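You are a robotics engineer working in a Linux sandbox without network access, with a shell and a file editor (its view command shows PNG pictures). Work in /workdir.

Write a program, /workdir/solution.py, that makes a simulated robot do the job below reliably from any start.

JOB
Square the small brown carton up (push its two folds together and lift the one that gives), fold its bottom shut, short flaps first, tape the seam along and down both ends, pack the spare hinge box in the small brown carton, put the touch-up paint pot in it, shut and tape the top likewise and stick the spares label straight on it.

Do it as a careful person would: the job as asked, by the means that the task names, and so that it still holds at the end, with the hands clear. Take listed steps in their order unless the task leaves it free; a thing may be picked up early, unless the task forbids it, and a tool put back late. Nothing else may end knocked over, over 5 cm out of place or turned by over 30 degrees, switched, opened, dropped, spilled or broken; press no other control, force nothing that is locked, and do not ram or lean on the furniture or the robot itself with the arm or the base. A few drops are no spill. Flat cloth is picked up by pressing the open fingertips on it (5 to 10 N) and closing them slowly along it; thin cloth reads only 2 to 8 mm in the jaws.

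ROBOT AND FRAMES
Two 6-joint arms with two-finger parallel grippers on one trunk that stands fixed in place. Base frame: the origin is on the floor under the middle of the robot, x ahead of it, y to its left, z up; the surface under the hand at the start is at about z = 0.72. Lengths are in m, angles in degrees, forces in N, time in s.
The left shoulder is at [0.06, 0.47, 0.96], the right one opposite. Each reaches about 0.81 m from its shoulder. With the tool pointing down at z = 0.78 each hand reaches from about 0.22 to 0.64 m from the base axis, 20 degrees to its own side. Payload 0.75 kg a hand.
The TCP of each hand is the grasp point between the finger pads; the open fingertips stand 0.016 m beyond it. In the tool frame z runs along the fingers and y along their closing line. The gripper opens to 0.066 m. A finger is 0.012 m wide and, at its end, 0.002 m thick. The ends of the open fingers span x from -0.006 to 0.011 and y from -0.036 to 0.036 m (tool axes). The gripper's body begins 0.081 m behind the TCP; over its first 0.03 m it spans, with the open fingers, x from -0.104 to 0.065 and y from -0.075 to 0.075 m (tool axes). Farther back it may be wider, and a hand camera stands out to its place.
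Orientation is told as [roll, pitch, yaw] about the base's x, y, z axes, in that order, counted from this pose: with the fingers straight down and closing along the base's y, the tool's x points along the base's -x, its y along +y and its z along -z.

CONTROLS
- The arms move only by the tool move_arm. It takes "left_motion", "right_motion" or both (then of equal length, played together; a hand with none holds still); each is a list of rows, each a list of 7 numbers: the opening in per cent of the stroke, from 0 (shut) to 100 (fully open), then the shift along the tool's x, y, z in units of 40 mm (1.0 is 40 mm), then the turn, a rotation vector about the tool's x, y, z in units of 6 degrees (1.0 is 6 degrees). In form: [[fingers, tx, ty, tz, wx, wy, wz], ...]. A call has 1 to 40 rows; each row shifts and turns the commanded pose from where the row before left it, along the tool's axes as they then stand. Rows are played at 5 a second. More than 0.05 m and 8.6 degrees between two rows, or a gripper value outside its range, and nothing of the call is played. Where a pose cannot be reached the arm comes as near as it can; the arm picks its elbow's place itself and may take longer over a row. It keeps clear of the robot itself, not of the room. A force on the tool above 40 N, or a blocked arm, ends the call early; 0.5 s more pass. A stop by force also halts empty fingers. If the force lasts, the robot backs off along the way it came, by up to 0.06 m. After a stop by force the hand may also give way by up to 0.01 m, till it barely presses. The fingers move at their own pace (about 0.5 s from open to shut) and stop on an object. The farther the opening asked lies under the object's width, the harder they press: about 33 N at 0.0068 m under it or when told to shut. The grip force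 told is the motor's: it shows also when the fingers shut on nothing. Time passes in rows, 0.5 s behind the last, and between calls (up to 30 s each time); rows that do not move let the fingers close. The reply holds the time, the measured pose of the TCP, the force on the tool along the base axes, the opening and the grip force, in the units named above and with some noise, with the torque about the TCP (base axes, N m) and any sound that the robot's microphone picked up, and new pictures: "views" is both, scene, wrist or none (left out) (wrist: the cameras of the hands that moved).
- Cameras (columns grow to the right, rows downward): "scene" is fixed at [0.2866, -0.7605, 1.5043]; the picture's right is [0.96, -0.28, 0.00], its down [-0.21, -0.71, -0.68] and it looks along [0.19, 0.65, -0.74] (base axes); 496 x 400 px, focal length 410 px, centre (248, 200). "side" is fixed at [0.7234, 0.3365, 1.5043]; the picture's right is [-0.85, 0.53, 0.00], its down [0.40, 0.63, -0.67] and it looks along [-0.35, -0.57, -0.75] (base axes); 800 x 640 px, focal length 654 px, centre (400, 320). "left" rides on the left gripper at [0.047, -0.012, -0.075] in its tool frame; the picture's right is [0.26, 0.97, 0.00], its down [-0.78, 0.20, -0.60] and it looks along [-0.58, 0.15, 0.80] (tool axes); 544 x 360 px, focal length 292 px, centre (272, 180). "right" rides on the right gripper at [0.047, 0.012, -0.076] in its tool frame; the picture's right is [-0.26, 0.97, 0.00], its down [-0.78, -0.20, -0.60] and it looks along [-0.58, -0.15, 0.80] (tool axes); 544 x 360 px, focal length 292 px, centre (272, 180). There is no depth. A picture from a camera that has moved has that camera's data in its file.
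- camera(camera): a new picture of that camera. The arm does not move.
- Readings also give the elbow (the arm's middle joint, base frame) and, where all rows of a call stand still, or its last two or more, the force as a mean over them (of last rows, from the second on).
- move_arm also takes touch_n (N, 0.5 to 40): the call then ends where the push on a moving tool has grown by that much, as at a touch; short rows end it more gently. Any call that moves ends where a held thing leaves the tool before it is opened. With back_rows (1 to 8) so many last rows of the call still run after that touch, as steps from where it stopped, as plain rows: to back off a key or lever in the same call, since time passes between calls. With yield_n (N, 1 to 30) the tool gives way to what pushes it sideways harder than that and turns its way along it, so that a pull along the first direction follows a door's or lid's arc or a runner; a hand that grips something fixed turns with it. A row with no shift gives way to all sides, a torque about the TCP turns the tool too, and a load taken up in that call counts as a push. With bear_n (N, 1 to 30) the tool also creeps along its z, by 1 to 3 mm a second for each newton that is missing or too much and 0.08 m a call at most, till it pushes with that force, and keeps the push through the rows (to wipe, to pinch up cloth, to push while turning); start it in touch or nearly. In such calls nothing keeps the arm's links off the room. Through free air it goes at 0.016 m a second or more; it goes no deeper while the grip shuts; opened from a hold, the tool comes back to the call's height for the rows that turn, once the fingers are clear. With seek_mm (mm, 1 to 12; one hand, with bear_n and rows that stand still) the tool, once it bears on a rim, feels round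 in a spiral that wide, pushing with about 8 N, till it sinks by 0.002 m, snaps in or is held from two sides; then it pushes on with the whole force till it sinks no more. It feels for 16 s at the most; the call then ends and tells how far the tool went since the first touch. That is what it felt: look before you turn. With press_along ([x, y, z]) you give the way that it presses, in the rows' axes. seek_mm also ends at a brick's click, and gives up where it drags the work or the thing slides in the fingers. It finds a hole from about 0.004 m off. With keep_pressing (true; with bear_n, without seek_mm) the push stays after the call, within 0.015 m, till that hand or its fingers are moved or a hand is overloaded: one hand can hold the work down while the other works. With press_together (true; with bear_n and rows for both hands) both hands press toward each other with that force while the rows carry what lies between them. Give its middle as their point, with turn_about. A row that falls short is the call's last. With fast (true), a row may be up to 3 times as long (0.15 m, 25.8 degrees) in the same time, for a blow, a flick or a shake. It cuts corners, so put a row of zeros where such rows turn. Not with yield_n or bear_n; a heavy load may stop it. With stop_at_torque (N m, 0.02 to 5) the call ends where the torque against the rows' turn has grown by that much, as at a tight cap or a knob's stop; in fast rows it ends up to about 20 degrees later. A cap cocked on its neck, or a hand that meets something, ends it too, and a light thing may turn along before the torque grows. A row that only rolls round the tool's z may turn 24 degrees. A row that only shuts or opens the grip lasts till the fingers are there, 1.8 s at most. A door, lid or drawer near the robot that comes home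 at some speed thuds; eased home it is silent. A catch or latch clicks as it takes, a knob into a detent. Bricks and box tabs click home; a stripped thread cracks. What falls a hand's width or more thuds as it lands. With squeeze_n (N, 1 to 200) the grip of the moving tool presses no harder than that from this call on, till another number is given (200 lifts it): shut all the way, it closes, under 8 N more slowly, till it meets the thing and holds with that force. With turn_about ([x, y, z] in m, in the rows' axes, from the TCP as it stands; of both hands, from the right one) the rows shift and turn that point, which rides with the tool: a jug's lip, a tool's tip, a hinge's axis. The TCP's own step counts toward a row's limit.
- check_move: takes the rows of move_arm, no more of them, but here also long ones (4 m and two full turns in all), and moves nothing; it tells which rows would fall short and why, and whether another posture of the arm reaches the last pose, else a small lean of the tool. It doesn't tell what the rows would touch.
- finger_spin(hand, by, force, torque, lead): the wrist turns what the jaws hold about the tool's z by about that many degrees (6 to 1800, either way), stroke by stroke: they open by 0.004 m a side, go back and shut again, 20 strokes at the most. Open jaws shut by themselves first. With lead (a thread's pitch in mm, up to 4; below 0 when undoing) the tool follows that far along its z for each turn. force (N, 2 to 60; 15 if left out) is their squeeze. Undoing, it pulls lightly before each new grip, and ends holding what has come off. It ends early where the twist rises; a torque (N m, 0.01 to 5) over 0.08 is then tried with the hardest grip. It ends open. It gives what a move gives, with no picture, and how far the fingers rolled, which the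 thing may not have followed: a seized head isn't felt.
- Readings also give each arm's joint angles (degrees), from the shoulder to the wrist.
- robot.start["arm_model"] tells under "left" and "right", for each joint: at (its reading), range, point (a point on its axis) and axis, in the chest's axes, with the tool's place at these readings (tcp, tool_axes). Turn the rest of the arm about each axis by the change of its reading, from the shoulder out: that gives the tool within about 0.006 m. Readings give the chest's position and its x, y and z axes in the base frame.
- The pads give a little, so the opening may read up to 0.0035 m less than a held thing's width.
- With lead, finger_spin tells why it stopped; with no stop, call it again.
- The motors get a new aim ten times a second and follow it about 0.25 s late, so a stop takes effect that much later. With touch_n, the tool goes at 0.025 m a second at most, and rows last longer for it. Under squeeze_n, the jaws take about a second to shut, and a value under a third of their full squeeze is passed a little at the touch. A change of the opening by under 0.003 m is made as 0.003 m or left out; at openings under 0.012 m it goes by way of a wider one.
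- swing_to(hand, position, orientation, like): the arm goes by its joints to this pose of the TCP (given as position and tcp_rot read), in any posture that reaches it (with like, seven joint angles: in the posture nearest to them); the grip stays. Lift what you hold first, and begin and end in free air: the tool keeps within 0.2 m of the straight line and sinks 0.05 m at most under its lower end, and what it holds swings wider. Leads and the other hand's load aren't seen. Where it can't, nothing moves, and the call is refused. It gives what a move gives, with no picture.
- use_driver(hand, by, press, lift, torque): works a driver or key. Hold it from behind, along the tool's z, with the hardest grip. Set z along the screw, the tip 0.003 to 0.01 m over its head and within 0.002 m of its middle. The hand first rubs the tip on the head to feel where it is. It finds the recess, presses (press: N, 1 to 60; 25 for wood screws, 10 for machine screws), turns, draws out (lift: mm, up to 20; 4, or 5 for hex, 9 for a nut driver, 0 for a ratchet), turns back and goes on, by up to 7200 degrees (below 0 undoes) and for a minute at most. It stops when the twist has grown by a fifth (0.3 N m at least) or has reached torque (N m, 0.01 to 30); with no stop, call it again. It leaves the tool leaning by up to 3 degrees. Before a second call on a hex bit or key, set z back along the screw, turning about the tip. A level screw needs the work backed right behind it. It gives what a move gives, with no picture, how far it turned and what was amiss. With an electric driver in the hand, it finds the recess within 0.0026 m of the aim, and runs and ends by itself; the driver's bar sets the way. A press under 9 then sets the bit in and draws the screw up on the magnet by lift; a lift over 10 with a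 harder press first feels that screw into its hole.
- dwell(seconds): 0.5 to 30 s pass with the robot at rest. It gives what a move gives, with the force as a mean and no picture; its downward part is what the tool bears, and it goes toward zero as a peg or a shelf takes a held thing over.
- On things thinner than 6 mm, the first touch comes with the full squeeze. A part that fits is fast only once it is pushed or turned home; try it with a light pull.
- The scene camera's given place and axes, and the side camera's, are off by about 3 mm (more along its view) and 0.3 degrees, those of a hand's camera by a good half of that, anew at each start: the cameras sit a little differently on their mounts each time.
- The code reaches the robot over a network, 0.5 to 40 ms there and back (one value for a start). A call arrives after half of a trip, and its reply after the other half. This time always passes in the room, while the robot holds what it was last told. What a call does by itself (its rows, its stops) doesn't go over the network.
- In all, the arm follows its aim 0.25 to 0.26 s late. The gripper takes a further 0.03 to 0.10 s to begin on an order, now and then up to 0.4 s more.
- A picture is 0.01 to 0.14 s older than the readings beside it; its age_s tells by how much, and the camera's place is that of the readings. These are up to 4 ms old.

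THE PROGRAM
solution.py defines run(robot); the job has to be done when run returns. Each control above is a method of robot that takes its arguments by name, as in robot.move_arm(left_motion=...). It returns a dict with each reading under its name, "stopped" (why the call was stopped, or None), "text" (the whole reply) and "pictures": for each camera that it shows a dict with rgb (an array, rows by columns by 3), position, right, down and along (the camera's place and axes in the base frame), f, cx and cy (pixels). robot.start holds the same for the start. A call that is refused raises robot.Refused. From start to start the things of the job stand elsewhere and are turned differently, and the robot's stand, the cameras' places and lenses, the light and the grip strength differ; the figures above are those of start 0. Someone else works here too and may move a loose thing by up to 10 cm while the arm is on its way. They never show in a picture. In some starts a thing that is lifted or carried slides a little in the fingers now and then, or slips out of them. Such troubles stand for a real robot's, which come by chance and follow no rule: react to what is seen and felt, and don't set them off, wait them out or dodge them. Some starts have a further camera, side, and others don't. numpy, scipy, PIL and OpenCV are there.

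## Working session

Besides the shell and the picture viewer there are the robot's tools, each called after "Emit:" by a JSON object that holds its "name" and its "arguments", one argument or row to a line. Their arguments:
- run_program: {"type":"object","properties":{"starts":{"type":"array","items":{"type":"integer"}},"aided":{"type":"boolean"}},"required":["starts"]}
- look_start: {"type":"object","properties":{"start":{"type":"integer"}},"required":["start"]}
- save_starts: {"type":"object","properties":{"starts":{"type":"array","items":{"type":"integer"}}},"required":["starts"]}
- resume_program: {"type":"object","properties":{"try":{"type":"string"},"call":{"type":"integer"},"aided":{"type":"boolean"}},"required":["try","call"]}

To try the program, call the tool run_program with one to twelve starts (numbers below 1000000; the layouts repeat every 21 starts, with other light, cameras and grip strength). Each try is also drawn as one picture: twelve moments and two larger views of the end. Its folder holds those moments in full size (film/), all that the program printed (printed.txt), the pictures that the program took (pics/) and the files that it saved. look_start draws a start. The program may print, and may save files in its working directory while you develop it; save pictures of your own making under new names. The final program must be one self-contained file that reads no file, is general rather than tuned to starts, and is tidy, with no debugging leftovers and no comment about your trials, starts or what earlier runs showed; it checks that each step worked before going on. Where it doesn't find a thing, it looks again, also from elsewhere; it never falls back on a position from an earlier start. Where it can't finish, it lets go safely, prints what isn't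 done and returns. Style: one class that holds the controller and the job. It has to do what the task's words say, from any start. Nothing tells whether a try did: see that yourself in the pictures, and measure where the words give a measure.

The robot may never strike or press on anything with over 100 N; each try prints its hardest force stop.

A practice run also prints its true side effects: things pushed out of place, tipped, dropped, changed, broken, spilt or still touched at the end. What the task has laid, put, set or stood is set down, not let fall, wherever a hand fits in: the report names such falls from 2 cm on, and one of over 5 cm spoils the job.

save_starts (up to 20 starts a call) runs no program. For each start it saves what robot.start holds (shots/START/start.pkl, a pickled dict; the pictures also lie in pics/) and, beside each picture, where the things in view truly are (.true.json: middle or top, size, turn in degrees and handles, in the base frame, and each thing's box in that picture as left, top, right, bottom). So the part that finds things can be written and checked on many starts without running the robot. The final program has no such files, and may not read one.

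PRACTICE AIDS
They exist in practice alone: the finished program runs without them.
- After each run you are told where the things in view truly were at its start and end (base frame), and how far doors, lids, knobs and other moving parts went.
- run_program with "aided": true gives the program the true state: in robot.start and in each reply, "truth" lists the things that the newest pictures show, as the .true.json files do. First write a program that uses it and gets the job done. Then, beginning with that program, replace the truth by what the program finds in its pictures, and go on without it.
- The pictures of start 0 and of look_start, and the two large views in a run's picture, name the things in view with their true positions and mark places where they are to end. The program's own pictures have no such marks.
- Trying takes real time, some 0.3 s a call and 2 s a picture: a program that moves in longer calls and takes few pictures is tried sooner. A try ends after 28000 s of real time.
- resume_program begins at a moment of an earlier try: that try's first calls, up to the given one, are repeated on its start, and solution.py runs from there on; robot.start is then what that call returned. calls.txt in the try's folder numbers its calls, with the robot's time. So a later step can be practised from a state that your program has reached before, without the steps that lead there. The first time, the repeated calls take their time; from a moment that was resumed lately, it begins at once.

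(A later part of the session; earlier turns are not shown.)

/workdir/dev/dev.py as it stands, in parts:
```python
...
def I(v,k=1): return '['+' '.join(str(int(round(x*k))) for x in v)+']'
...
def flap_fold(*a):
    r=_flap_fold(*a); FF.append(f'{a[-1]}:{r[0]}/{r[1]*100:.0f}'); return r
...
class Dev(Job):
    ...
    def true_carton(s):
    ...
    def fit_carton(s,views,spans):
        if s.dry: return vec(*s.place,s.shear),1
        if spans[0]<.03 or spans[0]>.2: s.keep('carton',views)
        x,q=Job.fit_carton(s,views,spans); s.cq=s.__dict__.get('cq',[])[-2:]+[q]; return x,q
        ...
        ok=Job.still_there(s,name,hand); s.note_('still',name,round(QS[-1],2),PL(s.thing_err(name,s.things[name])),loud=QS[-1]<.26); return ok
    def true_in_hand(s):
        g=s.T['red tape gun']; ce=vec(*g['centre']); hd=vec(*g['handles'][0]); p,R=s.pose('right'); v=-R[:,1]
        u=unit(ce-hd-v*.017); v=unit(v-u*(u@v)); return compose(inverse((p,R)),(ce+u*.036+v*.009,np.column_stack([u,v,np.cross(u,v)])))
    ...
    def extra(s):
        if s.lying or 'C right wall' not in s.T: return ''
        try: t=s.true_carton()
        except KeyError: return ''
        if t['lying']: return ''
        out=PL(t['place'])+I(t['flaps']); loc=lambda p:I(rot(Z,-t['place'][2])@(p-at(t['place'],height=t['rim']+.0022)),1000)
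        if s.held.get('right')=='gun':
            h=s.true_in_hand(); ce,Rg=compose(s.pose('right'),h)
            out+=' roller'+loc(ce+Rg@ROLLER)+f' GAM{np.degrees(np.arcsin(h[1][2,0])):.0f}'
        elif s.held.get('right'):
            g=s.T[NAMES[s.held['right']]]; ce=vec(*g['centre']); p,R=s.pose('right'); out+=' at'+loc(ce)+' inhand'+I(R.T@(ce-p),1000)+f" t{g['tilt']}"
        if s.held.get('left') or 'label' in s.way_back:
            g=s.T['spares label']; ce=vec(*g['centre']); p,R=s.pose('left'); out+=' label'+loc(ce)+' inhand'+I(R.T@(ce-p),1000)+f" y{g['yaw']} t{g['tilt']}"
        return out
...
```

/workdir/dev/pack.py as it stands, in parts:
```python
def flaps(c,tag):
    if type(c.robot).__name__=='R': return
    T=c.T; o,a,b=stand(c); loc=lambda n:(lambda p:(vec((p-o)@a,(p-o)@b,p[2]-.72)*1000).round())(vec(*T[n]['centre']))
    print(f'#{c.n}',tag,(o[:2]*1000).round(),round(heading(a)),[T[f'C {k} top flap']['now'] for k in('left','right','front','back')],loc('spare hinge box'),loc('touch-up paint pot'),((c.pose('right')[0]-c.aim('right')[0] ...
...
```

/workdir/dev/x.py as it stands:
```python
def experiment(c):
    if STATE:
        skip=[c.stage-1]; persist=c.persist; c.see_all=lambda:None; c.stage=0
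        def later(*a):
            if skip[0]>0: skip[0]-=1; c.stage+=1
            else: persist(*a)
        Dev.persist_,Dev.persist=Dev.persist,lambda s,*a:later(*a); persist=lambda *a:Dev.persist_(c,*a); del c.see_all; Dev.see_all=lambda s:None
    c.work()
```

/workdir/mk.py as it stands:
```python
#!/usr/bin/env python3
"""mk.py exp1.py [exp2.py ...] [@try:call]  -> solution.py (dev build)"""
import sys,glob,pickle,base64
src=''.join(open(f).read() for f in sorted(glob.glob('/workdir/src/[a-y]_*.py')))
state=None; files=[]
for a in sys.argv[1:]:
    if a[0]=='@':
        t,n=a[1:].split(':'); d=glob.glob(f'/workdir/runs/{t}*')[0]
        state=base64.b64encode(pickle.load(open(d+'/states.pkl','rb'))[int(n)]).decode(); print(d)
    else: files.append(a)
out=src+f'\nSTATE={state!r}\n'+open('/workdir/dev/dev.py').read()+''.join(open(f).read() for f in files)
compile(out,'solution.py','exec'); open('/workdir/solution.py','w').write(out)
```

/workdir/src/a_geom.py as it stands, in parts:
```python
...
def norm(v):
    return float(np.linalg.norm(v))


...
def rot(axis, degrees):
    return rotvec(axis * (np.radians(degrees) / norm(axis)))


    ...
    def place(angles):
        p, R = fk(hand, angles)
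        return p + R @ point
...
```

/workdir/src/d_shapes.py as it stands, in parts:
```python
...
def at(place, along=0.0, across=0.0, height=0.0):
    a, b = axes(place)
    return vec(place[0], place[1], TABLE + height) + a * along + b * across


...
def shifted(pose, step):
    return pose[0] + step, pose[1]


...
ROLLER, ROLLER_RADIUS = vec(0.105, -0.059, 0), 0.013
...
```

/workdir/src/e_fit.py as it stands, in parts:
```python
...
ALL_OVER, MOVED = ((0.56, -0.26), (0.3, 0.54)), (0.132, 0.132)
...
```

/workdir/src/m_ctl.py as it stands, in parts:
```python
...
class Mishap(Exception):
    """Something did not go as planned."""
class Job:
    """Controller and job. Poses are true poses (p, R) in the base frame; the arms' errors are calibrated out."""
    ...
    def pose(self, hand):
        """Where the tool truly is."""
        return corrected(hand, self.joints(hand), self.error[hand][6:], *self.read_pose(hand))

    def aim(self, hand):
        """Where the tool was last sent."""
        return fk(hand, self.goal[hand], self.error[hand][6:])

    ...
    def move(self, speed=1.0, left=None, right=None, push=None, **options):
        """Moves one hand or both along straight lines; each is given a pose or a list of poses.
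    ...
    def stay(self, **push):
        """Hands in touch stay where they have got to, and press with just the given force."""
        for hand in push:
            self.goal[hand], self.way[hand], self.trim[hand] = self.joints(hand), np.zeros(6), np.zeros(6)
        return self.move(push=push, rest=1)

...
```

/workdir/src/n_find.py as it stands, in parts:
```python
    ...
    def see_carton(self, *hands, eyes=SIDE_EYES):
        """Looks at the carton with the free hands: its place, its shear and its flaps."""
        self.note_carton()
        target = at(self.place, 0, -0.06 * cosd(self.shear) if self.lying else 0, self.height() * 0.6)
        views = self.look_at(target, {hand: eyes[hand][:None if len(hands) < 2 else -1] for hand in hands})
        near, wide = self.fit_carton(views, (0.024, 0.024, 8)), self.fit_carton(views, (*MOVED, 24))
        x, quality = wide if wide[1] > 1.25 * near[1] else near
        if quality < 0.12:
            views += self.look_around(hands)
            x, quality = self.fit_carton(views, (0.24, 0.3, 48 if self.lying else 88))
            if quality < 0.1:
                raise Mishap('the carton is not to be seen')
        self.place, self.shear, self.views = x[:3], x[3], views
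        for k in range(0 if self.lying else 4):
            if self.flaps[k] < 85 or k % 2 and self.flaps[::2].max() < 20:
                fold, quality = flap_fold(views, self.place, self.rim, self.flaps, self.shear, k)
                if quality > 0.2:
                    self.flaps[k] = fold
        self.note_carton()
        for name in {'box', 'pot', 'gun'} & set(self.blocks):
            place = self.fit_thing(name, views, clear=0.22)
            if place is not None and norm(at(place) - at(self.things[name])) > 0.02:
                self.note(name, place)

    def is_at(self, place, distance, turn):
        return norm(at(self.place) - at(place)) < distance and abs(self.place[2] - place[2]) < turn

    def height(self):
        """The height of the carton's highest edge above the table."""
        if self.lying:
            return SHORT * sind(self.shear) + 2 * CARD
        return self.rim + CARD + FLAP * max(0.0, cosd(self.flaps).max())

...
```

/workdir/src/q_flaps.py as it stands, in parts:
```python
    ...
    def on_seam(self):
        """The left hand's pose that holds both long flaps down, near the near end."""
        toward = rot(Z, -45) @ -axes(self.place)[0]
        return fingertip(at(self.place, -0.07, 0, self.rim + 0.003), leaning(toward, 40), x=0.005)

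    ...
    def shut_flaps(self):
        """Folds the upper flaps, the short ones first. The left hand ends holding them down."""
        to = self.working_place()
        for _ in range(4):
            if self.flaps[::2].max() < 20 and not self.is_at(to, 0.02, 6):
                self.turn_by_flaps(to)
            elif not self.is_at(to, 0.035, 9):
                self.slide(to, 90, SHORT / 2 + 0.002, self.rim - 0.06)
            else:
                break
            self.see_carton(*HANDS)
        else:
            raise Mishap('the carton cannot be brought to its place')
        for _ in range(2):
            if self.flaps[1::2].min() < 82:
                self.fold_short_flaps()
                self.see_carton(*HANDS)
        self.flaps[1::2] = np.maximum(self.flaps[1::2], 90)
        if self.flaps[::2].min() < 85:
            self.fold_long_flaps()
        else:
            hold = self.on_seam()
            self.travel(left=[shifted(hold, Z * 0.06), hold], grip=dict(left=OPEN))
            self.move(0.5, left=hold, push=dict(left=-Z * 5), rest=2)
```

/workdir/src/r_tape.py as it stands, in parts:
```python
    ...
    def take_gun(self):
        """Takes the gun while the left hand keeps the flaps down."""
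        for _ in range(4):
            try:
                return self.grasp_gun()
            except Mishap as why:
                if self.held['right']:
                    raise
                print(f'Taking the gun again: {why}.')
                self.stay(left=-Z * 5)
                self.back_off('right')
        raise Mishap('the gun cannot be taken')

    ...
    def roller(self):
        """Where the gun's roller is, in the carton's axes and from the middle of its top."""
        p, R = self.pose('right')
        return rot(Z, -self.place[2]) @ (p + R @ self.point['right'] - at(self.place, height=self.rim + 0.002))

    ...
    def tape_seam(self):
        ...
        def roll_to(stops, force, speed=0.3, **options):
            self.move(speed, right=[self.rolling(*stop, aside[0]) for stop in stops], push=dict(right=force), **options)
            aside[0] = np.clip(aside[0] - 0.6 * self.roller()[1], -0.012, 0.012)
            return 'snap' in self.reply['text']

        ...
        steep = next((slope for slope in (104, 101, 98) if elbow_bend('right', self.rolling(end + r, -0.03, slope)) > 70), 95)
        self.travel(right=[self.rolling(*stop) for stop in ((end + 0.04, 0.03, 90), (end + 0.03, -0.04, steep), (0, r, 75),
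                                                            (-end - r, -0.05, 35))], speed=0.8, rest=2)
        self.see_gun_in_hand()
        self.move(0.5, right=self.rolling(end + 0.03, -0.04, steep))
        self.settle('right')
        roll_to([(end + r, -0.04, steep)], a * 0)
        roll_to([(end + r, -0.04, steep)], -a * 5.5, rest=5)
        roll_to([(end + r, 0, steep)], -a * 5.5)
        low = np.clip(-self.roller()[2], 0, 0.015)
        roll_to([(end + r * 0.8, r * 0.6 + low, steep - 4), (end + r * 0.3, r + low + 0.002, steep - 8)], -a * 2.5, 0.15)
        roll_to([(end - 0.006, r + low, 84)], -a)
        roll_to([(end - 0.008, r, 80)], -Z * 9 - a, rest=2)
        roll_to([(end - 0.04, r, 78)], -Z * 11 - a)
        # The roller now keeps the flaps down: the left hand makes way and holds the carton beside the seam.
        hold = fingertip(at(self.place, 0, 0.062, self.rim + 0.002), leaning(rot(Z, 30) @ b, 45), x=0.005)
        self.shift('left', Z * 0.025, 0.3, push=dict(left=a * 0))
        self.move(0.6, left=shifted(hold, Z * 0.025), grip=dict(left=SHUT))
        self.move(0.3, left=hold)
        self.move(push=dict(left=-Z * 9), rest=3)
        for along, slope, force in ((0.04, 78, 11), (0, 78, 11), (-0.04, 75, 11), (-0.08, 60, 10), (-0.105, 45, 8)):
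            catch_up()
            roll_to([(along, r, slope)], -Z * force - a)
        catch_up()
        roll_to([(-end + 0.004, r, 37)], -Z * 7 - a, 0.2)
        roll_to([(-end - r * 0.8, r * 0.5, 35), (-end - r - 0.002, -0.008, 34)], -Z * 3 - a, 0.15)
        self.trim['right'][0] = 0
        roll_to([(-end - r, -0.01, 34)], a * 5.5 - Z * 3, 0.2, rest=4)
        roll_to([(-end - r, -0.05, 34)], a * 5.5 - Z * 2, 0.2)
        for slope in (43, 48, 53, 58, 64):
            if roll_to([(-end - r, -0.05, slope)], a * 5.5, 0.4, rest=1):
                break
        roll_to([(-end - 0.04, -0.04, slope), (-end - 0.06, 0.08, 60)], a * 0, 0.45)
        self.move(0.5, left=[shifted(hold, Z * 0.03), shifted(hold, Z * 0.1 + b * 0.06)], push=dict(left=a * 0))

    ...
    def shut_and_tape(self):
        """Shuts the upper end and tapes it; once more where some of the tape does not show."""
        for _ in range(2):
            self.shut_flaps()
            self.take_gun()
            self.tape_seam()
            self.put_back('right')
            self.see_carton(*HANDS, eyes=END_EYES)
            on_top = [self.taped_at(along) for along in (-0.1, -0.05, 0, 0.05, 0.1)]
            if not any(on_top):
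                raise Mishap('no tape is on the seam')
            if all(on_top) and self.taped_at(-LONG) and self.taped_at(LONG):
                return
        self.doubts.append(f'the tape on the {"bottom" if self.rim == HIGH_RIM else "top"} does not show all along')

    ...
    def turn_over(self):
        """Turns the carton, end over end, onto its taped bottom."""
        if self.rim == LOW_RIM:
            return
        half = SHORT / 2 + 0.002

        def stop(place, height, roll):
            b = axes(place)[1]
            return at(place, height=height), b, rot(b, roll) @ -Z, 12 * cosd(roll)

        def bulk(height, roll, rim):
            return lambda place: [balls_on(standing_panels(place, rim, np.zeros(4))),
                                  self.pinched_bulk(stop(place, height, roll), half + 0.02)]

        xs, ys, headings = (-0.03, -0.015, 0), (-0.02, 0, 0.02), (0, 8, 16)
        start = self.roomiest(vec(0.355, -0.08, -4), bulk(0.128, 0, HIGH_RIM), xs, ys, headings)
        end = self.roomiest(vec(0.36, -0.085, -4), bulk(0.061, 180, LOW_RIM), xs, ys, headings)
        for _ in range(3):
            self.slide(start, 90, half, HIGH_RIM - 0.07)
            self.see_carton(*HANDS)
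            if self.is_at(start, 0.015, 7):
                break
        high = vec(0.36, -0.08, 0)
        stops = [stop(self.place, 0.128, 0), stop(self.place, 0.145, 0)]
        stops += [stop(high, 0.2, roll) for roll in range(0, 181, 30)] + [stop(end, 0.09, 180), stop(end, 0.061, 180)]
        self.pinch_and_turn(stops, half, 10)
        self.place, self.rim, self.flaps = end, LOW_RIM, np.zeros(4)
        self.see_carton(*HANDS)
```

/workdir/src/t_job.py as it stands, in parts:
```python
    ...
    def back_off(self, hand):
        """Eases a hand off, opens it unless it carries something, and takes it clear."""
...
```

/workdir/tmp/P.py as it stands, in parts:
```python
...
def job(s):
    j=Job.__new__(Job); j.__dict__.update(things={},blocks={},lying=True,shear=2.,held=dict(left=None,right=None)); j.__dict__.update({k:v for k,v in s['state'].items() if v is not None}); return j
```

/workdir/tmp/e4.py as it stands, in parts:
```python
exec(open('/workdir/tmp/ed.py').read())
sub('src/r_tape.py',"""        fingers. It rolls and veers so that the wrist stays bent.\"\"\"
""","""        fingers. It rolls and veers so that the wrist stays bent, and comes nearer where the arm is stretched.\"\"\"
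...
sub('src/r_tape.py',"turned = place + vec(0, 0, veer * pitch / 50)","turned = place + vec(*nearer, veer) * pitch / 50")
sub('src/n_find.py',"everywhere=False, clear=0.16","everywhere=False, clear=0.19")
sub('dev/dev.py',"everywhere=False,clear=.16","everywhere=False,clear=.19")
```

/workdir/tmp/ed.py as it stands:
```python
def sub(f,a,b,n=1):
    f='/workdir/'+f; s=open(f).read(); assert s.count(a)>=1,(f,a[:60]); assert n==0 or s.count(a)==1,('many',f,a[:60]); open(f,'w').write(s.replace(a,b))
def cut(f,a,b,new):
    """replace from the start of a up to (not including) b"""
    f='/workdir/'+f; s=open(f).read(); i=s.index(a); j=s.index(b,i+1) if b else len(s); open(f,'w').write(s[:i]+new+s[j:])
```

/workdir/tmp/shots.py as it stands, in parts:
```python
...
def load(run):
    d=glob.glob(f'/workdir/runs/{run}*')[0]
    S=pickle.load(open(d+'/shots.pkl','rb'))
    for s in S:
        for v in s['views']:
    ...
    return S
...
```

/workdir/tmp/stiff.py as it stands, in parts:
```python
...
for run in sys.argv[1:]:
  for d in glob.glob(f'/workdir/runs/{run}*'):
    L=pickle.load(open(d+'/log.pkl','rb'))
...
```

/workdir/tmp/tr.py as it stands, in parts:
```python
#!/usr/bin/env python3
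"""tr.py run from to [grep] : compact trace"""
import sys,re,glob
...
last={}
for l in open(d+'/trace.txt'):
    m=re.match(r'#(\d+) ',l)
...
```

```bash
cd /workdir && tmp/tr.py 076_start5 245 309; echo; tmp/tr.py 076_start2 243 280
```

```text
#246 find:1197 R[0 0 0][-13 4 -3] [344 -79 -27][91 103 90 96]
#247 thing find:1198 gun q39 err[3 3 0]
#248 grasp_gun:1707 R[-2 0 0][5 -2 -5] [344 -80 -27][91 103 90 96]
#249 still gun 0.41 [3 3 0]
#250 grasp_gun:1712 R[0 0 0][-4 1 4]
#251 grasp_gun:1714 R[0 0 -1][-5 0 6]
#253 grasp_gun:1718 R[1 -2 3][-9 2 -5] roller[400 -354 -140] GAM42
#257 gun in hand [-83 -25 -7] 42.2 true [-81 -24 -3] 41.8 roller err [3 1 2]
#258 tape_seam:1784 R[1 -3 8][-9 -3 -9] roller[176 -70 125] GAM42
#259 tape_seam:1784 R[1 -1 9][-10 -5 -9] roller[172 8 33] GAM44
#263 gun in hand [-89 -25 -10] 44.1 true [-88 -24 -12] 44.3 roller err [1 0 -2]
#264 tape_seam:1787 R[-1 1 7][-14 -4 -8] roller[158 3 -35] GAM44
#265 tape_seam:1788 R[1 1 2][-14 -5 -8] roller[157 2 -39] GAM44
#266 tape_seam:1788 R[1 -1 -2][10 3 -1] roller[156 -1 -42] GAM44
#267 tape_seam:1788 R[2 -2 -3][12 4 -2] roller[158 -2 -43] GAM44
#268 tape_seam:1789 R[1 1 -3][15 6 -2] roller[139 0 -43] GAM44
#269 TEXT tape_seam:1790 heard: rip
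#269 tape_seam:1790 R[-2 0 -4][18 4 -4] roller[137 -2 -44] GAM44
#270 TEXT tape_seam:1791 heard: rip
#270 tape_seam:1791 R[-4 0 -1][-2 -4 -9] roller[135 1 -2] GAM45
#271 tape_seam:1793 R[-4 7 -3][15 7 0] roller[121 6 12] GAM44
#272 tape_seam:1794 R[1 2 -1][12 7 1] roller[123 4 11] GAM45
#273 TEXT tape_seam:1795 heard: rip
#273 tape_seam:1795 R[8 -10 -19][8 3 -2] roller[137 -18 -6] GAM44
#274 tape_seam:1796 R[21 -21 -28][15 5 0] roller[138 -16 -12] GAM44
#275 TEXT tape_seam:1799 heard: rip
#275 tape_seam:1799 L[-2 -3 -2][0 0 -6] [326 -69 -27][91 103 90 96] roller[121 -4 -15] GAM45
#276 tape_seam:1800 L[1 -1 0][-6 6 -1] [326 -69 -27][90 103 90 96] roller[122 -7 -15] GAM45
#277 tape_seam:1801 L[2 0 2][2 -1 5] roller[124 -4 -15] GAM46
#278 tape_seam:1802 L[2 -1 1][2 -3 19] roller[125 -6 -15] GAM45
#279 tape_seam:1805 R[19 -15 -28][16 7 -2] [326 -68 -28][90 103 90 96] roller[121 9 -12] GAM49
#280 tape_seam:1805 R[-16 7 -4][4 6 10] [326 -68 -28][91 103 90 96] roller[45 25 12] GAM48
#281 tape_seam:1805 R[0 -3 -6][4 4 8] roller[23 16 13] GAM48
#282 TEXT tape_seam:1805 heard: snap
#282 tape_seam:1805 R[-2 2 -12][0 -8 -2] roller[-28 19 12] GAM48
#283 tape_seam:1805 R[0 2 -11][2 -10 -3] roller[-65 22 13] GAM50
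#284 tape_seam:1807 R[-3 2 -8][2 -10 -3] roller[-89 18 12] GAM49
#285 TEXT tape_seam:1808 heard: rip
#285 tape_seam:1808 R[-3 1 8][0 -2 5] roller[-103 20 12] GAM49
#286 TEXT tape_seam:1810 heard: rip
#286 tape_seam:1810 R[20 -4 3][-3 13 0] roller[-71 13 12] GAM49
#287 TEXT tape_seam:1811 heard: rip
#287 tape_seam:1811 R[21 -3 18][-2 2 10] [326 -68 -28][90 103 90 96] roller[-55 19 12] GAM49
#288 tape_seam:1813 R[20 -4 22][-2 10 5] roller[-49 20 12] GAM49
#289 TEXT tape_seam:1813 heard: rip
#289 tape_seam:1813 R[21 -4 24][-3 9 8] roller[-41 20 13] GAM48
#290 tape_seam:1813 R[22 -6 27][-2 9 9] [326 -68 -28][91 103 90 96] roller[-36 19 13] GAM48
#291 tape_seam:1813 R[20 -6 31][-3 8 11] roller[-34 20 13] GAM49
#292 tape_seam:1813 R[22 -6 34][-1 7 14] roller[-26 18 12] GAM48
#293 TEXT tape_seam:1815 heard: snap, rip
#293 tape_seam:1815 R[1 0 3][2 -11 -10] roller[-151 -6 79] GAM46
#294 tape_seam:1816 L[2 0 0][2 -3 -3] [326 -67 -28][90 103 90 96] roller[-150 -7 79] GAM47
#295 TEXT put_back:1754 heard: snap
#295 put_back:1754 R[-1 0 4][1 1 0] roller[379 -161 -29] GAM46
#296 put_back:1754 R[0 0 3][1 -2 -1] roller[430 -341 -142] GAM47
#297 put_back:1755 R[3 1 2][3 -1 0] roller[503 -318 -154] GAM48
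#298 put_back:1757 R[-2 2 -2][-6 0 10]
#299 put_back:1758 R[-1 2 -3][-2 0 4]
#300 put_back:1759 R[0 1 1][5 -1 -6]
#301 shut_and_tape:1833 L[0 -1 1][-1 0 -5]
#302 shut_and_tape:1833 R[0 -1 2][0 0 -5]
#306 shut_and_tape:1833 L[0 -3 -3][0 0 2] [316 -28 -14][90 103 90 96]
#307 shut_and_tape:1833 R[1 -1 1][-13 -1 -2]
#309 thing shut_and_tape:1833 box q40 err[3 1 0]
#309 thing shut_and_tape:1833 pot q24 err[0 4 0]
#309 thing shut_and_tape:1833 gun q28 err[3 5 0]
#309 see shut_and_tape:1833 [319 -27 -13] 92 off [-31 52 14] q [10 23] err [2 1 0] 88 [90 103 90 96]
#309 tape -0.1 0.1
#309 tape -0.05 0.83
#309 tape 0 0.52
#309 tape 0.05 0.0
#309 tape 0.1 0.05

#246 gun in hand [-84 -26 -8] 51.0 true [-84 -27 -9] 50.7 roller err [-1 -1 -2]
#247 tape_seam:1787 R[2 2 8][0 0 -1] [352 -77 -25][91 104 90 99] roller[157 7 -33] GAM51
#248 tape_seam:1788 R[-1 1 1][1 1 -2] roller[153 -2 -39] GAM51
#249 tape_seam:1788 R[0 1 -1][3 1 0] roller[156 2 -42] GAM51
#250 tape_seam:1789 R[3 -2 -5][15 7 -2] roller[141 -3 -46] GAM50
#251 TEXT tape_seam:1790 heard: rip
#251 tape_seam:1790 R[-1 0 -5][12 3 -3] roller[137 -3 -47] GAM51
#252 TEXT tape_seam:1791 heard: rip
#252 tape_seam:1791 R[-4 0 -4][-8 -8 -10] roller[136 -2 -5] GAM51
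#253 TEXT tape_seam:1793 heard: rip
#253 tape_seam:1793 R[-3 5 -5][14 8 2] roller[123 5 11] GAM51
#254 tape_seam:1794 R[2 0 -2][12 8 2] roller[124 0 11] GAM51
#255 TEXT tape_seam:1795 heard: rip
#255 tape_seam:1795 R[10 -12 -23][8 3 -4] roller[135 -18 -10] GAM51
#256 tape_seam:1796 R[20 -21 -31][16 6 -1] roller[136 -18 -17] GAM51
#257 TEXT tape_seam:1799 heard: snap
#257 tape_seam:1799 L[0 -2 -2][1 -2 -6] [327 -64 -25][91 104 90 99] roller[120 -9 -21] GAM51
#258 tape_seam:1800 L[0 0 -1][-7 7 0] roller[118 -10 -19] GAM50
#259 tape_seam:1801 L[0 -1 1][-1 0 5] roller[118 -9 -19] GAM51
#260 tape_seam:1802 L[0 -2 1][2 -2 18] [327 -65 -25][90 104 90 99] roller[117 -9 -19] GAM51
#261 tape_seam:1805 R[19 -17 -30][14 8 -1] [327 -64 -25][90 104 90 99] roller[120 -12 -17] GAM51
#262 tape_seam:1805 R[28 -19 -27][22 7 -4] [327 -60 -27][90 104 90 99] roller[119 -12 -7] GAM50
#263 tape_seam:1805 R[-18 7 -17][6 6 4] [328 -60 -27][90 104 90 99] roller[17 -47 10] GAM36
#264 tape_seam:1805 R[-9 0 -21][0 -9 -5] roller[-35 -64 10] GAM34
#265 tape_seam:1805 R[-5 0 -15][2 -11 -5] roller[-82 -80 12] GAM28
#266 tape_seam:1807 R[-3 0 -13][4 -11 -4] roller[-98 -86 12] GAM27
#267 tape_seam:1808 R[-2 1 2][1 -3 4] roller[-112 -89 12] GAM25
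#268 tape_seam:1810 R[22 -6 -1][-1 4 -5] roller[-97 -103 6] GAM23
#269 tape_seam:1811 R[25 -7 4][0 0 4] roller[-96 -124 -4] GAM15
#270 tape_seam:1813 R[22 -8 0][-2 12 -6] roller[-100 -128 -9] GAM13
#271 tape_seam:1813 R[23 -8 -1][-2 10 -6] roller[-97 -126 -10] GAM13
#272 tape_seam:1813 R[23 -8 -1][-2 12 -5] roller[-94 -124 -10] GAM14
#273 tape_seam:1813 R[23 -8 -1][-1 12 -4] roller[-89 -124 -10] GAM14
#274 tape_seam:1813 R[22 -9 0][0 12 -3] roller[-84 -123 -9] GAM14
#275 tape_seam:1815 R[3 0 -1][2 -12 -12] roller[-164 -118 111] GAM15
#276 tape_seam:1816 L[0 0 -2][0 -2 -6] [327 -60 -27][90 104 90 99] roller[-165 -118 112] GAM15
#277 put_back:1754 R[1 0 3][1 0 0] roller[388 -153 1] GAM43
#278 put_back:1754 R[2 -1 2][1 -1 -2] roller[452 -358 -128] GAM48
#279 put_back:1755 R[1 -1 4][-5 1 2] roller[604 -314 -124] GAM47
#280 put_back:1757 R[-5 -2 -3][-9 2 16]
```

```bash
cd /workdir && cat > tmp/tp.py <<'E'
#!/usr/bin/env python3
"""tp.py runs : roller path of every tape pass"""
import sys,re,glob
for run in sys.argv[1:]:
  for d in sorted(glob.glob(f'/workdir/runs/{run}*')):
    out=None; C=None
    for l in open(d+'/trace.txt'):
        if 'tape_seam' in l:
            if out is None: out=[d.split('/')[-1],l.split()[0]]; C=None
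            if 'heard' in l: out.append(l.split('heard:')[1].strip().replace('rip','r').replace('snap','SNAP').replace(', ','+'))
            m=re.search(r'(\[\d+ -?\d+ -?\d+\])\[[^]]*\] roller\[(.*?)\] GAM(\d+)',l)
            if m:
                c=[int(x) for x in m[1][1:-1].split()]
                if C is None or max(abs(a-b) for a,b in zip(c,C))>2: out.append('C'+m[1]); C=c
                if ' R[' in l: out.append(m[2].replace(' ',','))
                g=m[3]
        elif out and 'put_back' in l: print(*out,'G'+g); out=None
    if out: print(*out)
E
chmod +x tmp/tp.py; tmp/tp.py 073_start11 073_start7 075_start1 075_start5 076
```

```text
073_start11 #199
073_start7 #187
075_start1 #205 C[340 -80 -28] 173,-67,122 164,5,43 159,14,-25 155,12,-31 136,10,-36 r 137,11,-38 r 132,16,8 114,16,21 115,14,18 110,8,13 r 86,7,13 r 40,11,12 r -1,11,12 r -34,11,12 r -81,12,11 r+r -112,9,11 -140,4,-5 -151,6,-13 r -138,5,-16 r -138,4,-50 -139,-1,-52 -137,1,-50 SNAP -139,1,-49 -198,6,80 C[340 -74 -28] G39
075_start1 #467 C[381 -88 -32] 168,-59,138 168,4,43 159,13,-26 156,12,-31 160,11,-35 140,7,-40 r 137,9,-40 r 133,13,5 118,13,16 120,11,16 115,6,12 r 88,5,12 r 46,10,12 r 3,11,12 r -39,7,12 r+r -77,10,12 r -108,6,12 -136,2,-5 -147,8,-10 r -135,1,-12 r -136,2,-46 SNAP+r+SNAP+r -135,-1,-50 SNAP -195,10,82 C[380 -85 -32] G38
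075_start5 #196 C[340 -78 -27] 164,-67,146 168,5,42 160,23,-24 156,20,-30 158,18,-33 157,16,-35 143,18,-35 137,18,-36 134,20,6 122,25,21 120,19,21 r 119,11,12 117,10,12 r 41,17,13 r 6,15,13 r -34,11,12 r+r -78,13,12 r -111,11,12 -136,11,0 -150,11,-9 r -137,9,-10 r -137,5,-43 -139,5,-45 SNAP -137,4,-43 -196,8,85 G35
075_start5 #265 C[340 -78 -27] 173,-61,133 166,11,43 158,24,-25 157,19,-34 138,18,-36 138,17,-39 137,18,-1 117,23,22 118,22,20 117,16,12 r 96,13,13 r 47,15,13 r 2,16,13 r -38,12,12 r+r -71,11,12 r+r -105,11,12 -121,8,13 -150,6,-15 r -137,6,-15 r -137,3,-48 -137,3,-50 SNAP -137,2,-49 -196,4,81 G41
075_start5 #508 C[391 -90 -35] 164,-51,165 169,10,44 162,18,-28 158,17,-33 141,17,-35 138,14,-36 r 129,18,7 118,21,21 119,19,21 118,15,13 r 92,16,13 45,20,13 SNAP 4,20,13 -32,20,12 -76,25,13 -108,22,14 -136,21,-2 -150,24,-14 -138,20,-15 -137,19,-51 -136,17,-53 -138,15,-54 -140,16,-52 -142,15,-51 -144,14,-47 -199,15,78 C[389 -87 -34] G39
075_start5 #592 C[391 -90 -34] 171,-50,149 166,5,45 156,12,-25 152,7,-30 153,4,-38 148,6,-34 136,5,-37 r 137,5,-41 r 138,9,-5 106,20,22 110,17,21 r 107,11,13 r 86,7,12 r 41,13,12 r 0,15,12 r -41,10,12 r -76,10,11 r -111,9,11 -137,7,-5 -153,9,-14 r -137,10,-14 r -136,7,-46 -136,8,-49 -137,7,-49 SNAP -137,7,-47 -196,13,78 G44
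076_start0 #218 C[348 -79 -25] 108,-27,169 169,19,38 155,4,-36 155,2,-38 154,4,-39 156,2,-40 139,-2,-47 r 137,-3,-48 r 138,0,-5 133,5,11 132,-1,12 136,-13,-12 135,-17,-17 r C[322 -68 -25] C[344 -2 -39] C[346 1 -39] C[342 6 -43] C[338 8 -44] 142,-44,-19 C[326 19 -44] 141,-48,-13 C[328 24 -53] 109,-51,8 C[332 27 -64] 102,-54,18 SNAP 27,-74,22 21,-85,29 9,-103,26 43,-87,23 50,-71,13 56,-62,4 57,-60,0 60,-60,-1 61,-61,-5 60,-60,-6 C[333 27 -67] -17,-147,81 G51
076_start2 #241 C[352 -77 -25] 192,-64,123 170,13,37 157,7,-33 153,-2,-39 156,2,-42 141,-3,-46 r 137,-3,-47 r 136,-2,-5 r 123,5,11 124,0,11 r 135,-18,-10 136,-18,-17 SNAP C[327 -64 -25] 120,-12,-17 C[327 -60 -27] 119,-12,-7 17,-47,10 -35,-64,10 -82,-80,12 -98,-86,12 -112,-89,12 -97,-103,6 -96,-124,-4 -100,-128,-9 -97,-126,-10 -94,-124,-10 -89,-124,-10 -84,-123,-9 -164,-118,111 G15
076_start2 #339 C[325 -79 -30] 177,-24,57 163,16,37 154,8,-36 152,10,-40 150,6,-41 139,5,-48 r 136,2,-50 r 138,5,-12 112,12,13 116,9,12 r 114,5,12 r 94,-1,12 r 53,4,11 r 11,4,11 r -18,3,12 r -60,0,12 r -94,0,12 -111,2,12 -144,0,-17 r -137,-1,-20 r -136,-3,-54 -135,-3,-58 SNAP -136,-6,-57 -195,2,74 C[326 -75 -32] G50
076_start2 #593 C[392 -86 -33] 169,-39,73 166,7,35 156,1,-32 154,0,-36 151,-3,-42 155,-3,-43 138,-4,-47 r 136,-3,-51 r 136,-4,-14 117,6,17 117,1,17 r 118,-4,11 r 95,-8,11 r 50,-2,11 r 10,-2,11 r -30,-6,11 r -62,-6,12 r -96,-9,12 -109,-8,13 -140,-2,-14 r -137,-4,-16 r -137,-5,-51 SNAP+r -137,-7,-53 SNAP -192,1,74 G50
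076_start5 #258 C[344 -80 -27] 176,-70,125 172,8,33 158,3,-35 157,2,-39 156,-1,-42 158,-2,-43 139,0,-43 r 137,-2,-44 r 135,1,-2 121,6,12 123,4,11 r 137,-18,-6 138,-16,-12 r C[326 -69 -27] 121,9,-12 45,25,12 23,16,13 SNAP -28,19,12 -65,22,13 -89,18,12 r -103,20,12 r -71,13,12 r -55,19,12 -49,20,12 r -41,20,13 -36,19,13 -34,20,13 -26,18,12 SNAP+r -151,-6,79 G47
076_start5 #340 C[326 -80 -31] 177,-55,133 165,7,39 153,11,-35 156,7,-38 155,6,-41 138,4,-43 r 136,1,-44 r 137,4,-8 120,12,17 118,8,18 r 120,4,11 102,5,12 r 50,10,12 r 9,4,12 r -22,8,12 r+r -69,8,13 r+r -105,5,13 -119,5,11 -143,6,-13 r -137,5,-15 r -136,-1,-50 -135,-2,-54 SNAP -136,-2,-53 -194,1,77 G40
076_start5 #584 C[388 -92 -33] 174,-56,138 167,4,37 163,7,-33 156,6,-38 137,3,-45 r 137,3,-47 r 136,1,-11 114,10,17 117,10,18 r 118,3,11 r 98,-4,11 r 49,1,11 r 7,4,11 r -32,0,11 r+r -62,-2,12 r+r -98,-1,13 -112,3,11 -143,1,-15 r -137,2,-16 r -136,2,-50 SNAP+r -137,2,-53 SNAP -193,8,73 G40
```

```bash
cd /workdir && tmp/tr.py 076_start0 186 218 | cut -c1-130; echo; tmp/tr.py 076_start0 271 296; echo; tmp/tr.py 076_start5 384 409
```

```text
#186 thing fold_long_flaps:1653 gun q24 err[3 0 -45]
#186 thing fold_long_flaps:1653 pot q28 err[2 -1 0]
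#186 thing fold_long_flaps:1653 box q26 err[2 -1 0]
#186 see fold_long_flaps:1653 [351 -80 -25] 93 off [0 -5 0] q [28 28] err [3 -2 0] 88 [90 104 90 102]
#187 find:1197 R[0 1 -1][9 -2 0] [348 -78 -25][90 104 90 102]
#190 find:1197 R[3 -3 0][-12 5 -2]
#191 thing find:1198 gun q37 err[3 0 0]
#192 grasp_gun:1707 R[1 1 1][5 -3 -4]
#193 still gun 0.41 [3 0 0]
#194 grasp_gun:1712 R[1 1 0][-3 1 4]
#195 grasp_gun:1714 R[1 0 -1][-3 2 4]
#197 STOP grasp_gun:1718 stopped in row 7 (right hand): the held thing left the tool; the commanded pose is now the
#197 grasp_gun:1718 R[6 28 -118][1 -2 1] roller[472 -431 -173] GAM32
#198 stay:943 L[0 0 3][0 -1 3] [348 -78 -25][88 104 88 102]
#199 stay:943 R[-1 0 0][1 -1 -3]
#200 back_off:2026 R[1 0 5][6 -3 -5] [348 -78 -25][88 104 87 102]
#201 find:1197 R[0 -3 3][-8 3 -2] [348 -79 -25][87 104 87 102]
#205 find:1197 R[1 -2 0][-10 5 -1] [348 -79 -25][87 104 86 102]
#206 thing find:1198 gun q36 err[3 0 0]
#207 grasp_gun:1707 R[-1 1 1][4 -3 -6] [348 -79 -25][86 104 86 101]
#208 still gun 0.4 [3 0 0]
#209 grasp_gun:1712 R[1 1 0][-3 1 6]
#210 grasp_gun:1713 R[1 0 0][-3 2 3] [348 -79 -25][86 104 85 101]
#211 grasp_gun:1714 R[1 0 0][-2 1 1]
#213 grasp_gun:1718 R[0 -4 3][-8 4 -5] roller[383 -452 -150] GAM46
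#217 gun in hand [-82 -27 -6] 46.3 true [-80 -27 -5] 46.2 roller err [2 3 0]
#218 tape_seam:1784 R[1 -1 8][-6 -2 -8] [348 -79 -25][85 104 85 101] roller[108 -27 169] GAM51

#271 thing shut_and_tape:1833 gun q29 err[2 1 -3]
#271 thing shut_and_tape:1833 pot q22 err[2 -1 0]
#271 see shut_and_tape:1833 [334 -23 -37] 93 off [-17 57 -12] q [8 17] err [1 1 0] 88 [-10 103 45 100]
#271 tape -0.1 0.54
#271 tape -0.05 0.57
#271 tape 0 0.59
#271 tape 0.05 0.53
#271 tape 0.1 0.05
#272 slide:1443 L[1 1 -1][-10 6 0] [334 -24 -37][-10 103 45 100]
#273 slide:1443 R[3 -1 9][3 2 4] [338 -12 -37][-36 103 45 100]
#275 slide:1443 C[297 -154 837] -26 t58 w88 R[0 0 2][3 7 -1] [332 -90 -26][-21 103 45 100]
#276 slide:1444 C[310 -135 795] -38 t35 w88 L[0 -1 -1][2 -1 3] R[0 0 -1][-2 -4 3] [342 -98 -38][-15 114 45 100]
#277 slide:1445 C[309 -137 796] -38 t34 w88 L[3 4 -5][2 4 -1] R[1 1 0][-5 -8 2] [342 -100 -38][-12 136 45 100]
#278 slide:1446 C[323 -200 800] -31 t35 w88 L[1 2 -2][-4 9 1] R[0 3 3][3 2 -3] [353 -160 -31][-12 140 45 100]
#279 slide:1447 C[313 -198 794] -34 t33 w88 L[0 0 -3][1 -1 -4] R[-1 0 2][3 6 -1] [342 -160 -34][-12 103 44 100]
#280 shut_flaps:1665 L[-1 3 0][2 -3 0]
#281 shut_flaps:1665 C[317 -192 806] -34 t39 w88 R[0 0 5][-4 -2 -2] [351 -148 -34][-12 103 43 100]
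#283 shut_flaps:1665 C[350 -236 723] -19 t1 w88 R[2 0 -1][-3 -3 -5]
#287 look_around:1148 L[1 -1 0][-5 5 -3]
#288 look_around:1148 R[0 0 0][-7 -8 -3]
#292 look_around:1148 L[1 1 0][-9 4 -2]
#293 look_around:1148 R[1 1 0][-8 -9 -4]
#296 look_around:1148 R[0 1 1][7 5 2]

#384 shut_and_tape:1833 L[1 -1 0][-1 7 -2] [326 -75 -30][90 102 90 96]
#385 shut_and_tape:1833 R[1 2 -1][-11 -5 -4]
#387 thing shut_and_tape:1833 box q28 err[3 1 -1]
#387 thing shut_and_tape:1833 gun q27 err[2 5 -1]
#387 see shut_and_tape:1833 [328 -74 -31] 92 off [-2 2 0] q [24 24] err [2 1 0] 88 [90 102 90 96]
#387 tape -0.1 0.86
#387 tape -0.05 0.87
#387 tape 0 0.94
#387 tape 0.05 0.98
#387 tape 0.1 1.01
#387 tape -0.24 1.03
#387 tape 0.24 0.94
#387 STEP turn_over t=729
#388 slide:1443 L[4 1 -1][-8 6 -1]
#389 slide:1443 R[4 4 2][3 5 1]
#390 slide:1444 L[-1 -1 -3][-4 3 3] R[1 1 0][-3 -4 2]
#391 slide:1445 L[0 -1 -1][-4 8 2] R[1 2 0][-4 -10 3] [327 -76 -31][90 102 90 96]
#392 slide:1446 L[2 1 -2][7 -4 -4] R[1 3 -1][-4 -6 1] [319 -78 -4][90 102 90 96]
#393 slide:1447 L[-1 -1 -3][6 -6 -3] R[0 4 2][5 2 -4]
#394 turn_over:1862 L[3 -1 1][0 0 -5]
#395 turn_over:1862 R[1 2 2][2 0 -4]
#398 thing turn_over:1862 gun q27 err[2 5 -1]
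#398 see turn_over:1862 [320 -76 -4] 92 off [-35 4 0] q [29 27] err [1 1 0] 88 [90 102 90 96]
#399 slide:1443 R[2 3 1][2 1 4]
#400 slide:1443 L[0 -2 -4][2 -1 3]
#401 slide:1444 L[0 0 -1][-4 6 3] R[5 3 -1][-4 -5 3]
#402 slide:1445 L[1 0 -2][-5 9 3] R[2 3 0][-7 -7 2] [320 -77 -4][90 102 90 96]
#403 slide:1446 L[0 0 -1][-6 10 2] R[1 2 -2][-7 -7 2] [318 -78 -4][90 102 90 96]
#404 slide:1447 L[-1 -2 -3][6 -5 -4] R[1 2 -2][6 3 -4]
#405 turn_over:1862 L[0 0 3][-1 1 -5]
#406 turn_over:1862 R[0 2 0][2 0 -5]
#409 thing turn_over:1862 gun q26 err[2 5 -1]
#409 see turn_over:1862 [324 -78 -4] 92 off [-31 3 0] q [28 28] err [5 1 1] 88 [90 102 90 96]
```

```bash
cd /workdir && cat > tmp/e5.py <<'E'
exec(open('/workdir/tmp/ed.py').read())
cut('src/r_tape.py',"        roll_to([(end + r, 0, steep)], -a * 5.5)","        roll_to([(end - 0.04, r, 78)]",'''        roll_to([(end + r, 0, steep)], -a * 5.5)
        edge, low = np.clip(self.roller()[0] - r, end - 0.012, end + 0.006), np.clip(-self.roller()[2], 0, 0.015)
        roll_to([(edge + r * 0.8, r * 0.6 + low, steep - 4), (edge + r * 0.3, r + low + 0.005, steep - 8)], -a * 2.5, 0.15)
        # The tape drags on the roller, which has to be past the edge before it presses.
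        for past in (0.009, 0.016, 0.023, 0.03, 0.037):
            low += np.clip(r + 0.004 - self.roller()[2], 0, 0.005)
            roll_to([(edge - past, r + low + 0.002, 84)], -a * 2)
            if self.roller()[0] < edge - 0.007:
                break
        roll_to([(edge - past - 0.002, r, 80)], -Z * 9 - a * 2, rest=2)
        if self.roller()[2] < 0.002:
            raise Mishap('the roller has dropped off the far edge')
''')
cut('src/r_tape.py',"        roll_to([(-end + 0.004, r, 37)]","        self.trim['right'][0] = 0",'''        roll_to([(-end + 0.004, r, 37)], -Z * 7 - a, 0.2)
        top = self.roller()[2]
        roll_to([(-end - r * 0.8, r * 0.5, 35), (-end - r - 0.002, -0.008, 34)], -Z * 3 - a, 0.15)
        for past in (0.012, 0.022, 0.032):
            if self.roller()[2] > top - 0.012:
                roll_to([(-end - r - past, -0.008, 34)], -Z * 3 - a, 0.15)
        if self.roller()[2] > top - 0.012:
            raise Mishap('the roller does not get over the near edge')
''')
sub('src/r_tape.py',"roll_to([(end - 0.04, r, 78)], -Z * 11 - a)","roll_to([(edge - max(past + 0.012, 0.036), r, 78)], -Z * 11 - a)")
sub('src/r_tape.py',"""                self.stay(left=-Z * 5)
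                self.back_off('right')""","""                self.stay(left=-Z * 5)
                self.move(0.2, left=[shifted(self.on_seam(), Z * 0.003), self.on_seam()], push=dict(left=-Z * 8))
                self.back_off('right')""")
sub('src/r_tape.py',"            if self.is_at(start, 0.015, 7):","            if self.is_at(start, 0.015, 7, along=0.06):")
cut('src/n_find.py',"    def is_at(","    def height(",'''    def is_at(self, place, distance, turn, along=None):
        """Whether the carton is near a place; along its heading, it may be allowed another distance."""
        off = rot(Z, -place[2]) @ (at(self.place) - at(place))
        return norm(off / (along or distance, distance, 1)) < 1 and abs(self.place[2] - place[2]) < turn

''')
sub('src/q_flaps.py',"elif not self.is_at(to, 0.035, 9):","elif not self.is_at(to, 0.035, 9, along=0.06):")
sub('dev/dev.py',"out+=' roller'+loc(ce+Rg@ROLLER)+f' GAM{np.degrees(np.arcsin(h[1][2,0])):.0f}'","out+=' roller'+loc(ce+Rg@ROLLER)+f' GAM{np.degrees(np.arcsin(h[1][2,0])):.0f} m'+I(s.roller(),1000)")
E
python3 tmp/e5.py
cat > tmp/t23.py <<'E'
exec(open('/workdir/tmp/P.py').read())
for run in sys.argv[1:]:
    out=[run]
    for s in load(run):
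        if s['kind']!='carton' or s['state']['lying'] or s['state']['flaps'][::2].min()<85: continue
        t=true_carton(s['T'])
        if t['lying'] or len(s['views'])>6: continue
        j=job(s); V=s['views']; x,q=max((j.fit_carton(V,sp) for sp in((.024,.024,8),(*MOVED,24))),key=lambda r:r[1])
        out+=[f"| #{s['n']} {len(V)}"]+[f"{t['flaps'][k]:.0f}>{f[0]}/{f[1]*100:.0f}" for k in(0,2) for f in [flap_fold(V,x[:3],j.rim,j.flaps,x[3],k)]]
    print(*out)
E
python3 tmp/t23.py 076_start0 076_start2 076_start5 075_start1
```

```text
076_start0 | #186 3 90>90/24 90>92/25 | #271 5 -10>-11/28 45>46/30
076_start2 | #221 3 91>89/27 90>91/31 | #291 5 90>90/30 90>90/26 | #300 3 90>90/32 90>89/23 | #320 3 90>90/29 90>89/24 | #386 5 90>72/16 90>78/10 | #397 3 90>72/16 90>78/15 | #408 3 90>75/15 90>78/14 | #419 3 90>76/12 90>77/14 | #574 3 90>89/25 91>91/30 | #640 5 90>70/15 90>77/10 | #666 3 90>20/10 90>76/13 | #702 3 90>71/13 90>90/20
076_start5 | #242 3 91>88/29 90>91/31 | #309 5 90>89/13 90>89/13 | #320 3 90>88/26 90>77/8 | #387 5 90>72/11 90>77/9 | #398 3 90>76/14 90>76/12 | #409 3 90>76/13 90>77/12 | #420 3 90>77/13 90>76/13 | #567 3 90>89/29 91>91/30 | #629 5 90>70/12 91>89/11 | #655 3 90>66/15 91>76/12 | #694 3 90>-4/18 91>86/13
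075_start1 | #189 3 90>89/33 90>92/33 | #252 5 91>73/11 90>65/11 | #263 3 91>76/10 90>77/10 | #451 3 90>87/26 90>91/31 | #513 5 90>23/17 90>94/11 | #535 3 90>25/16 90>76/11 | #569 3 90>-2/16 90>88/12
```

```bash
cd /workdir && cat > tmp/e6.py <<'E'
exec(open('/workdir/tmp/ed.py').read())
sub('src/n_find.py',"""        for k in range(0 if self.lying else 4):
            if self.flaps[k] < 85 or k % 2 and self.flaps[::2].max() < 20:
                fold, quality = flap_fold(views, self.place, self.rim, self.flaps, self.shear, k)
                if quality > 0.2:
                    self.flaps[k] = fold""","""        for k in range(0 if self.lying else 4):
            if k % 2 == 0 or self.flaps[k] < 85 or self.flaps[::2].max() < 20:
                fold, quality = flap_fold(views, self.place, self.rim, self.flaps, self.shear, k)
                if quality > 0.2 and (k % 2 or self.flaps[k] < 85) or quality > 0.24 and fold < 62:
                    self.flaps[k] = fold""")
sub('src/n_find.py',"""            if place is not None and norm(at(place) - at(self.things[name])) > 0.02:""","""            if place is not None and norm(at(place) - at(self.things[name])) > 0.02:""")
sub('src/r_tape.py',"""            if not any(on_top):
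                raise Mishap('no tape is on the seam')""","""            if not any(on_top) or self.flaps[::2].min() < 85:
                raise Mishap('no tape holds the flaps')""")
E
python3 tmp/e6.py; sed -i 's/roller\\\[(.\*?)\\\] GAM(\\d+)/roller\\[(.*?)\\] GAM(\\d+)(?: m\\[(.*?)\\])?/; s/out.append(m\[2\].replace(. .,.,.))/out.append(m[2].replace(" ",",")+("("+",".join(str(int(a)-int(b)) for a,b in zip(m[4].split(),m[2].split()))+")" if m[4] and len(out)%3==0 else ""))/' tmp/tp.py; grep -n "GAM\|append" tmp/tp.py; ./mk.py dev/x.py; for i in 0 2 5; do ./dry.py $i | grep "WARN\|ERR\|RECOV"; done
```

```text
10:            if 'heard' in l: out.append(l.split('heard:')[1].strip().replace('rip','r').replace('snap','SNAP').replace(', ','+'))
11:            m=re.search(r'(\[\d+ -?\d+ -?\d+\])\[[^]]*\] roller\[(.*?)\] GAM(\d+)(?: m\[(.*?)\])?',l)
14:                if C is None or max(abs(a-b) for a,b in zip(c,C))>2: out.append('C'+m[1]); C=c
15:                if ' R[' in l: out.append(m[2].replace(" ",",")+("("+",".join(str(int(a)-int(b)) for a,b in zip(m[4].split(),m[2].split()))+")" if m[4] and len(out)%3==0 else ""))
#215 RECOVER ['shut_and_tape:1847', 'tape_seam:1805'] C[407 -115 722] -96 t0 w2
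ERROR ['experiment:2269', 'work:2078', 'persist:2157', 'persist:2063', 'recover:2161'] RuntimeError('dry mishap')
#222 RECOVER ['shut_and_tape:1847', 'tape_seam:1824'] C[425 -112 722] -84 t0 w2
ERROR ['experiment:2269', 'work:2078', 'persist:2157', 'persist:2063', 'recover:2161'] RuntimeError('dry mishap')
#221 RECOVER ['shut_and_tape:1847', 'tape_seam:1824'] C[460 -55 722] -90 t0 w2
ERROR ['experiment:2269', 'work:2078', 'persist:2157', 'persist:2063', 'recover:2161'] RuntimeError('dry mishap')
```

```bash
cd /workdir && cat > tmp/e7.py <<'E'
exec(open('/workdir/tmp/ed.py').read())
sub('dev/dev.py',"    def true_in_hand(s):","""    def pose(s,hand): return s.aim(hand) if s.dry and s.held['right']=='gun' and hand in s.goal else Job.pose(s,hand)
    def true_in_hand(s):""")
E
python3 tmp/e7.py; ./mk.py dev/x.py; for i in 0 2 5; do ./dry.py $i | grep "WARN\|ERR\|RECOV"; done
```

```text
(no output)
```

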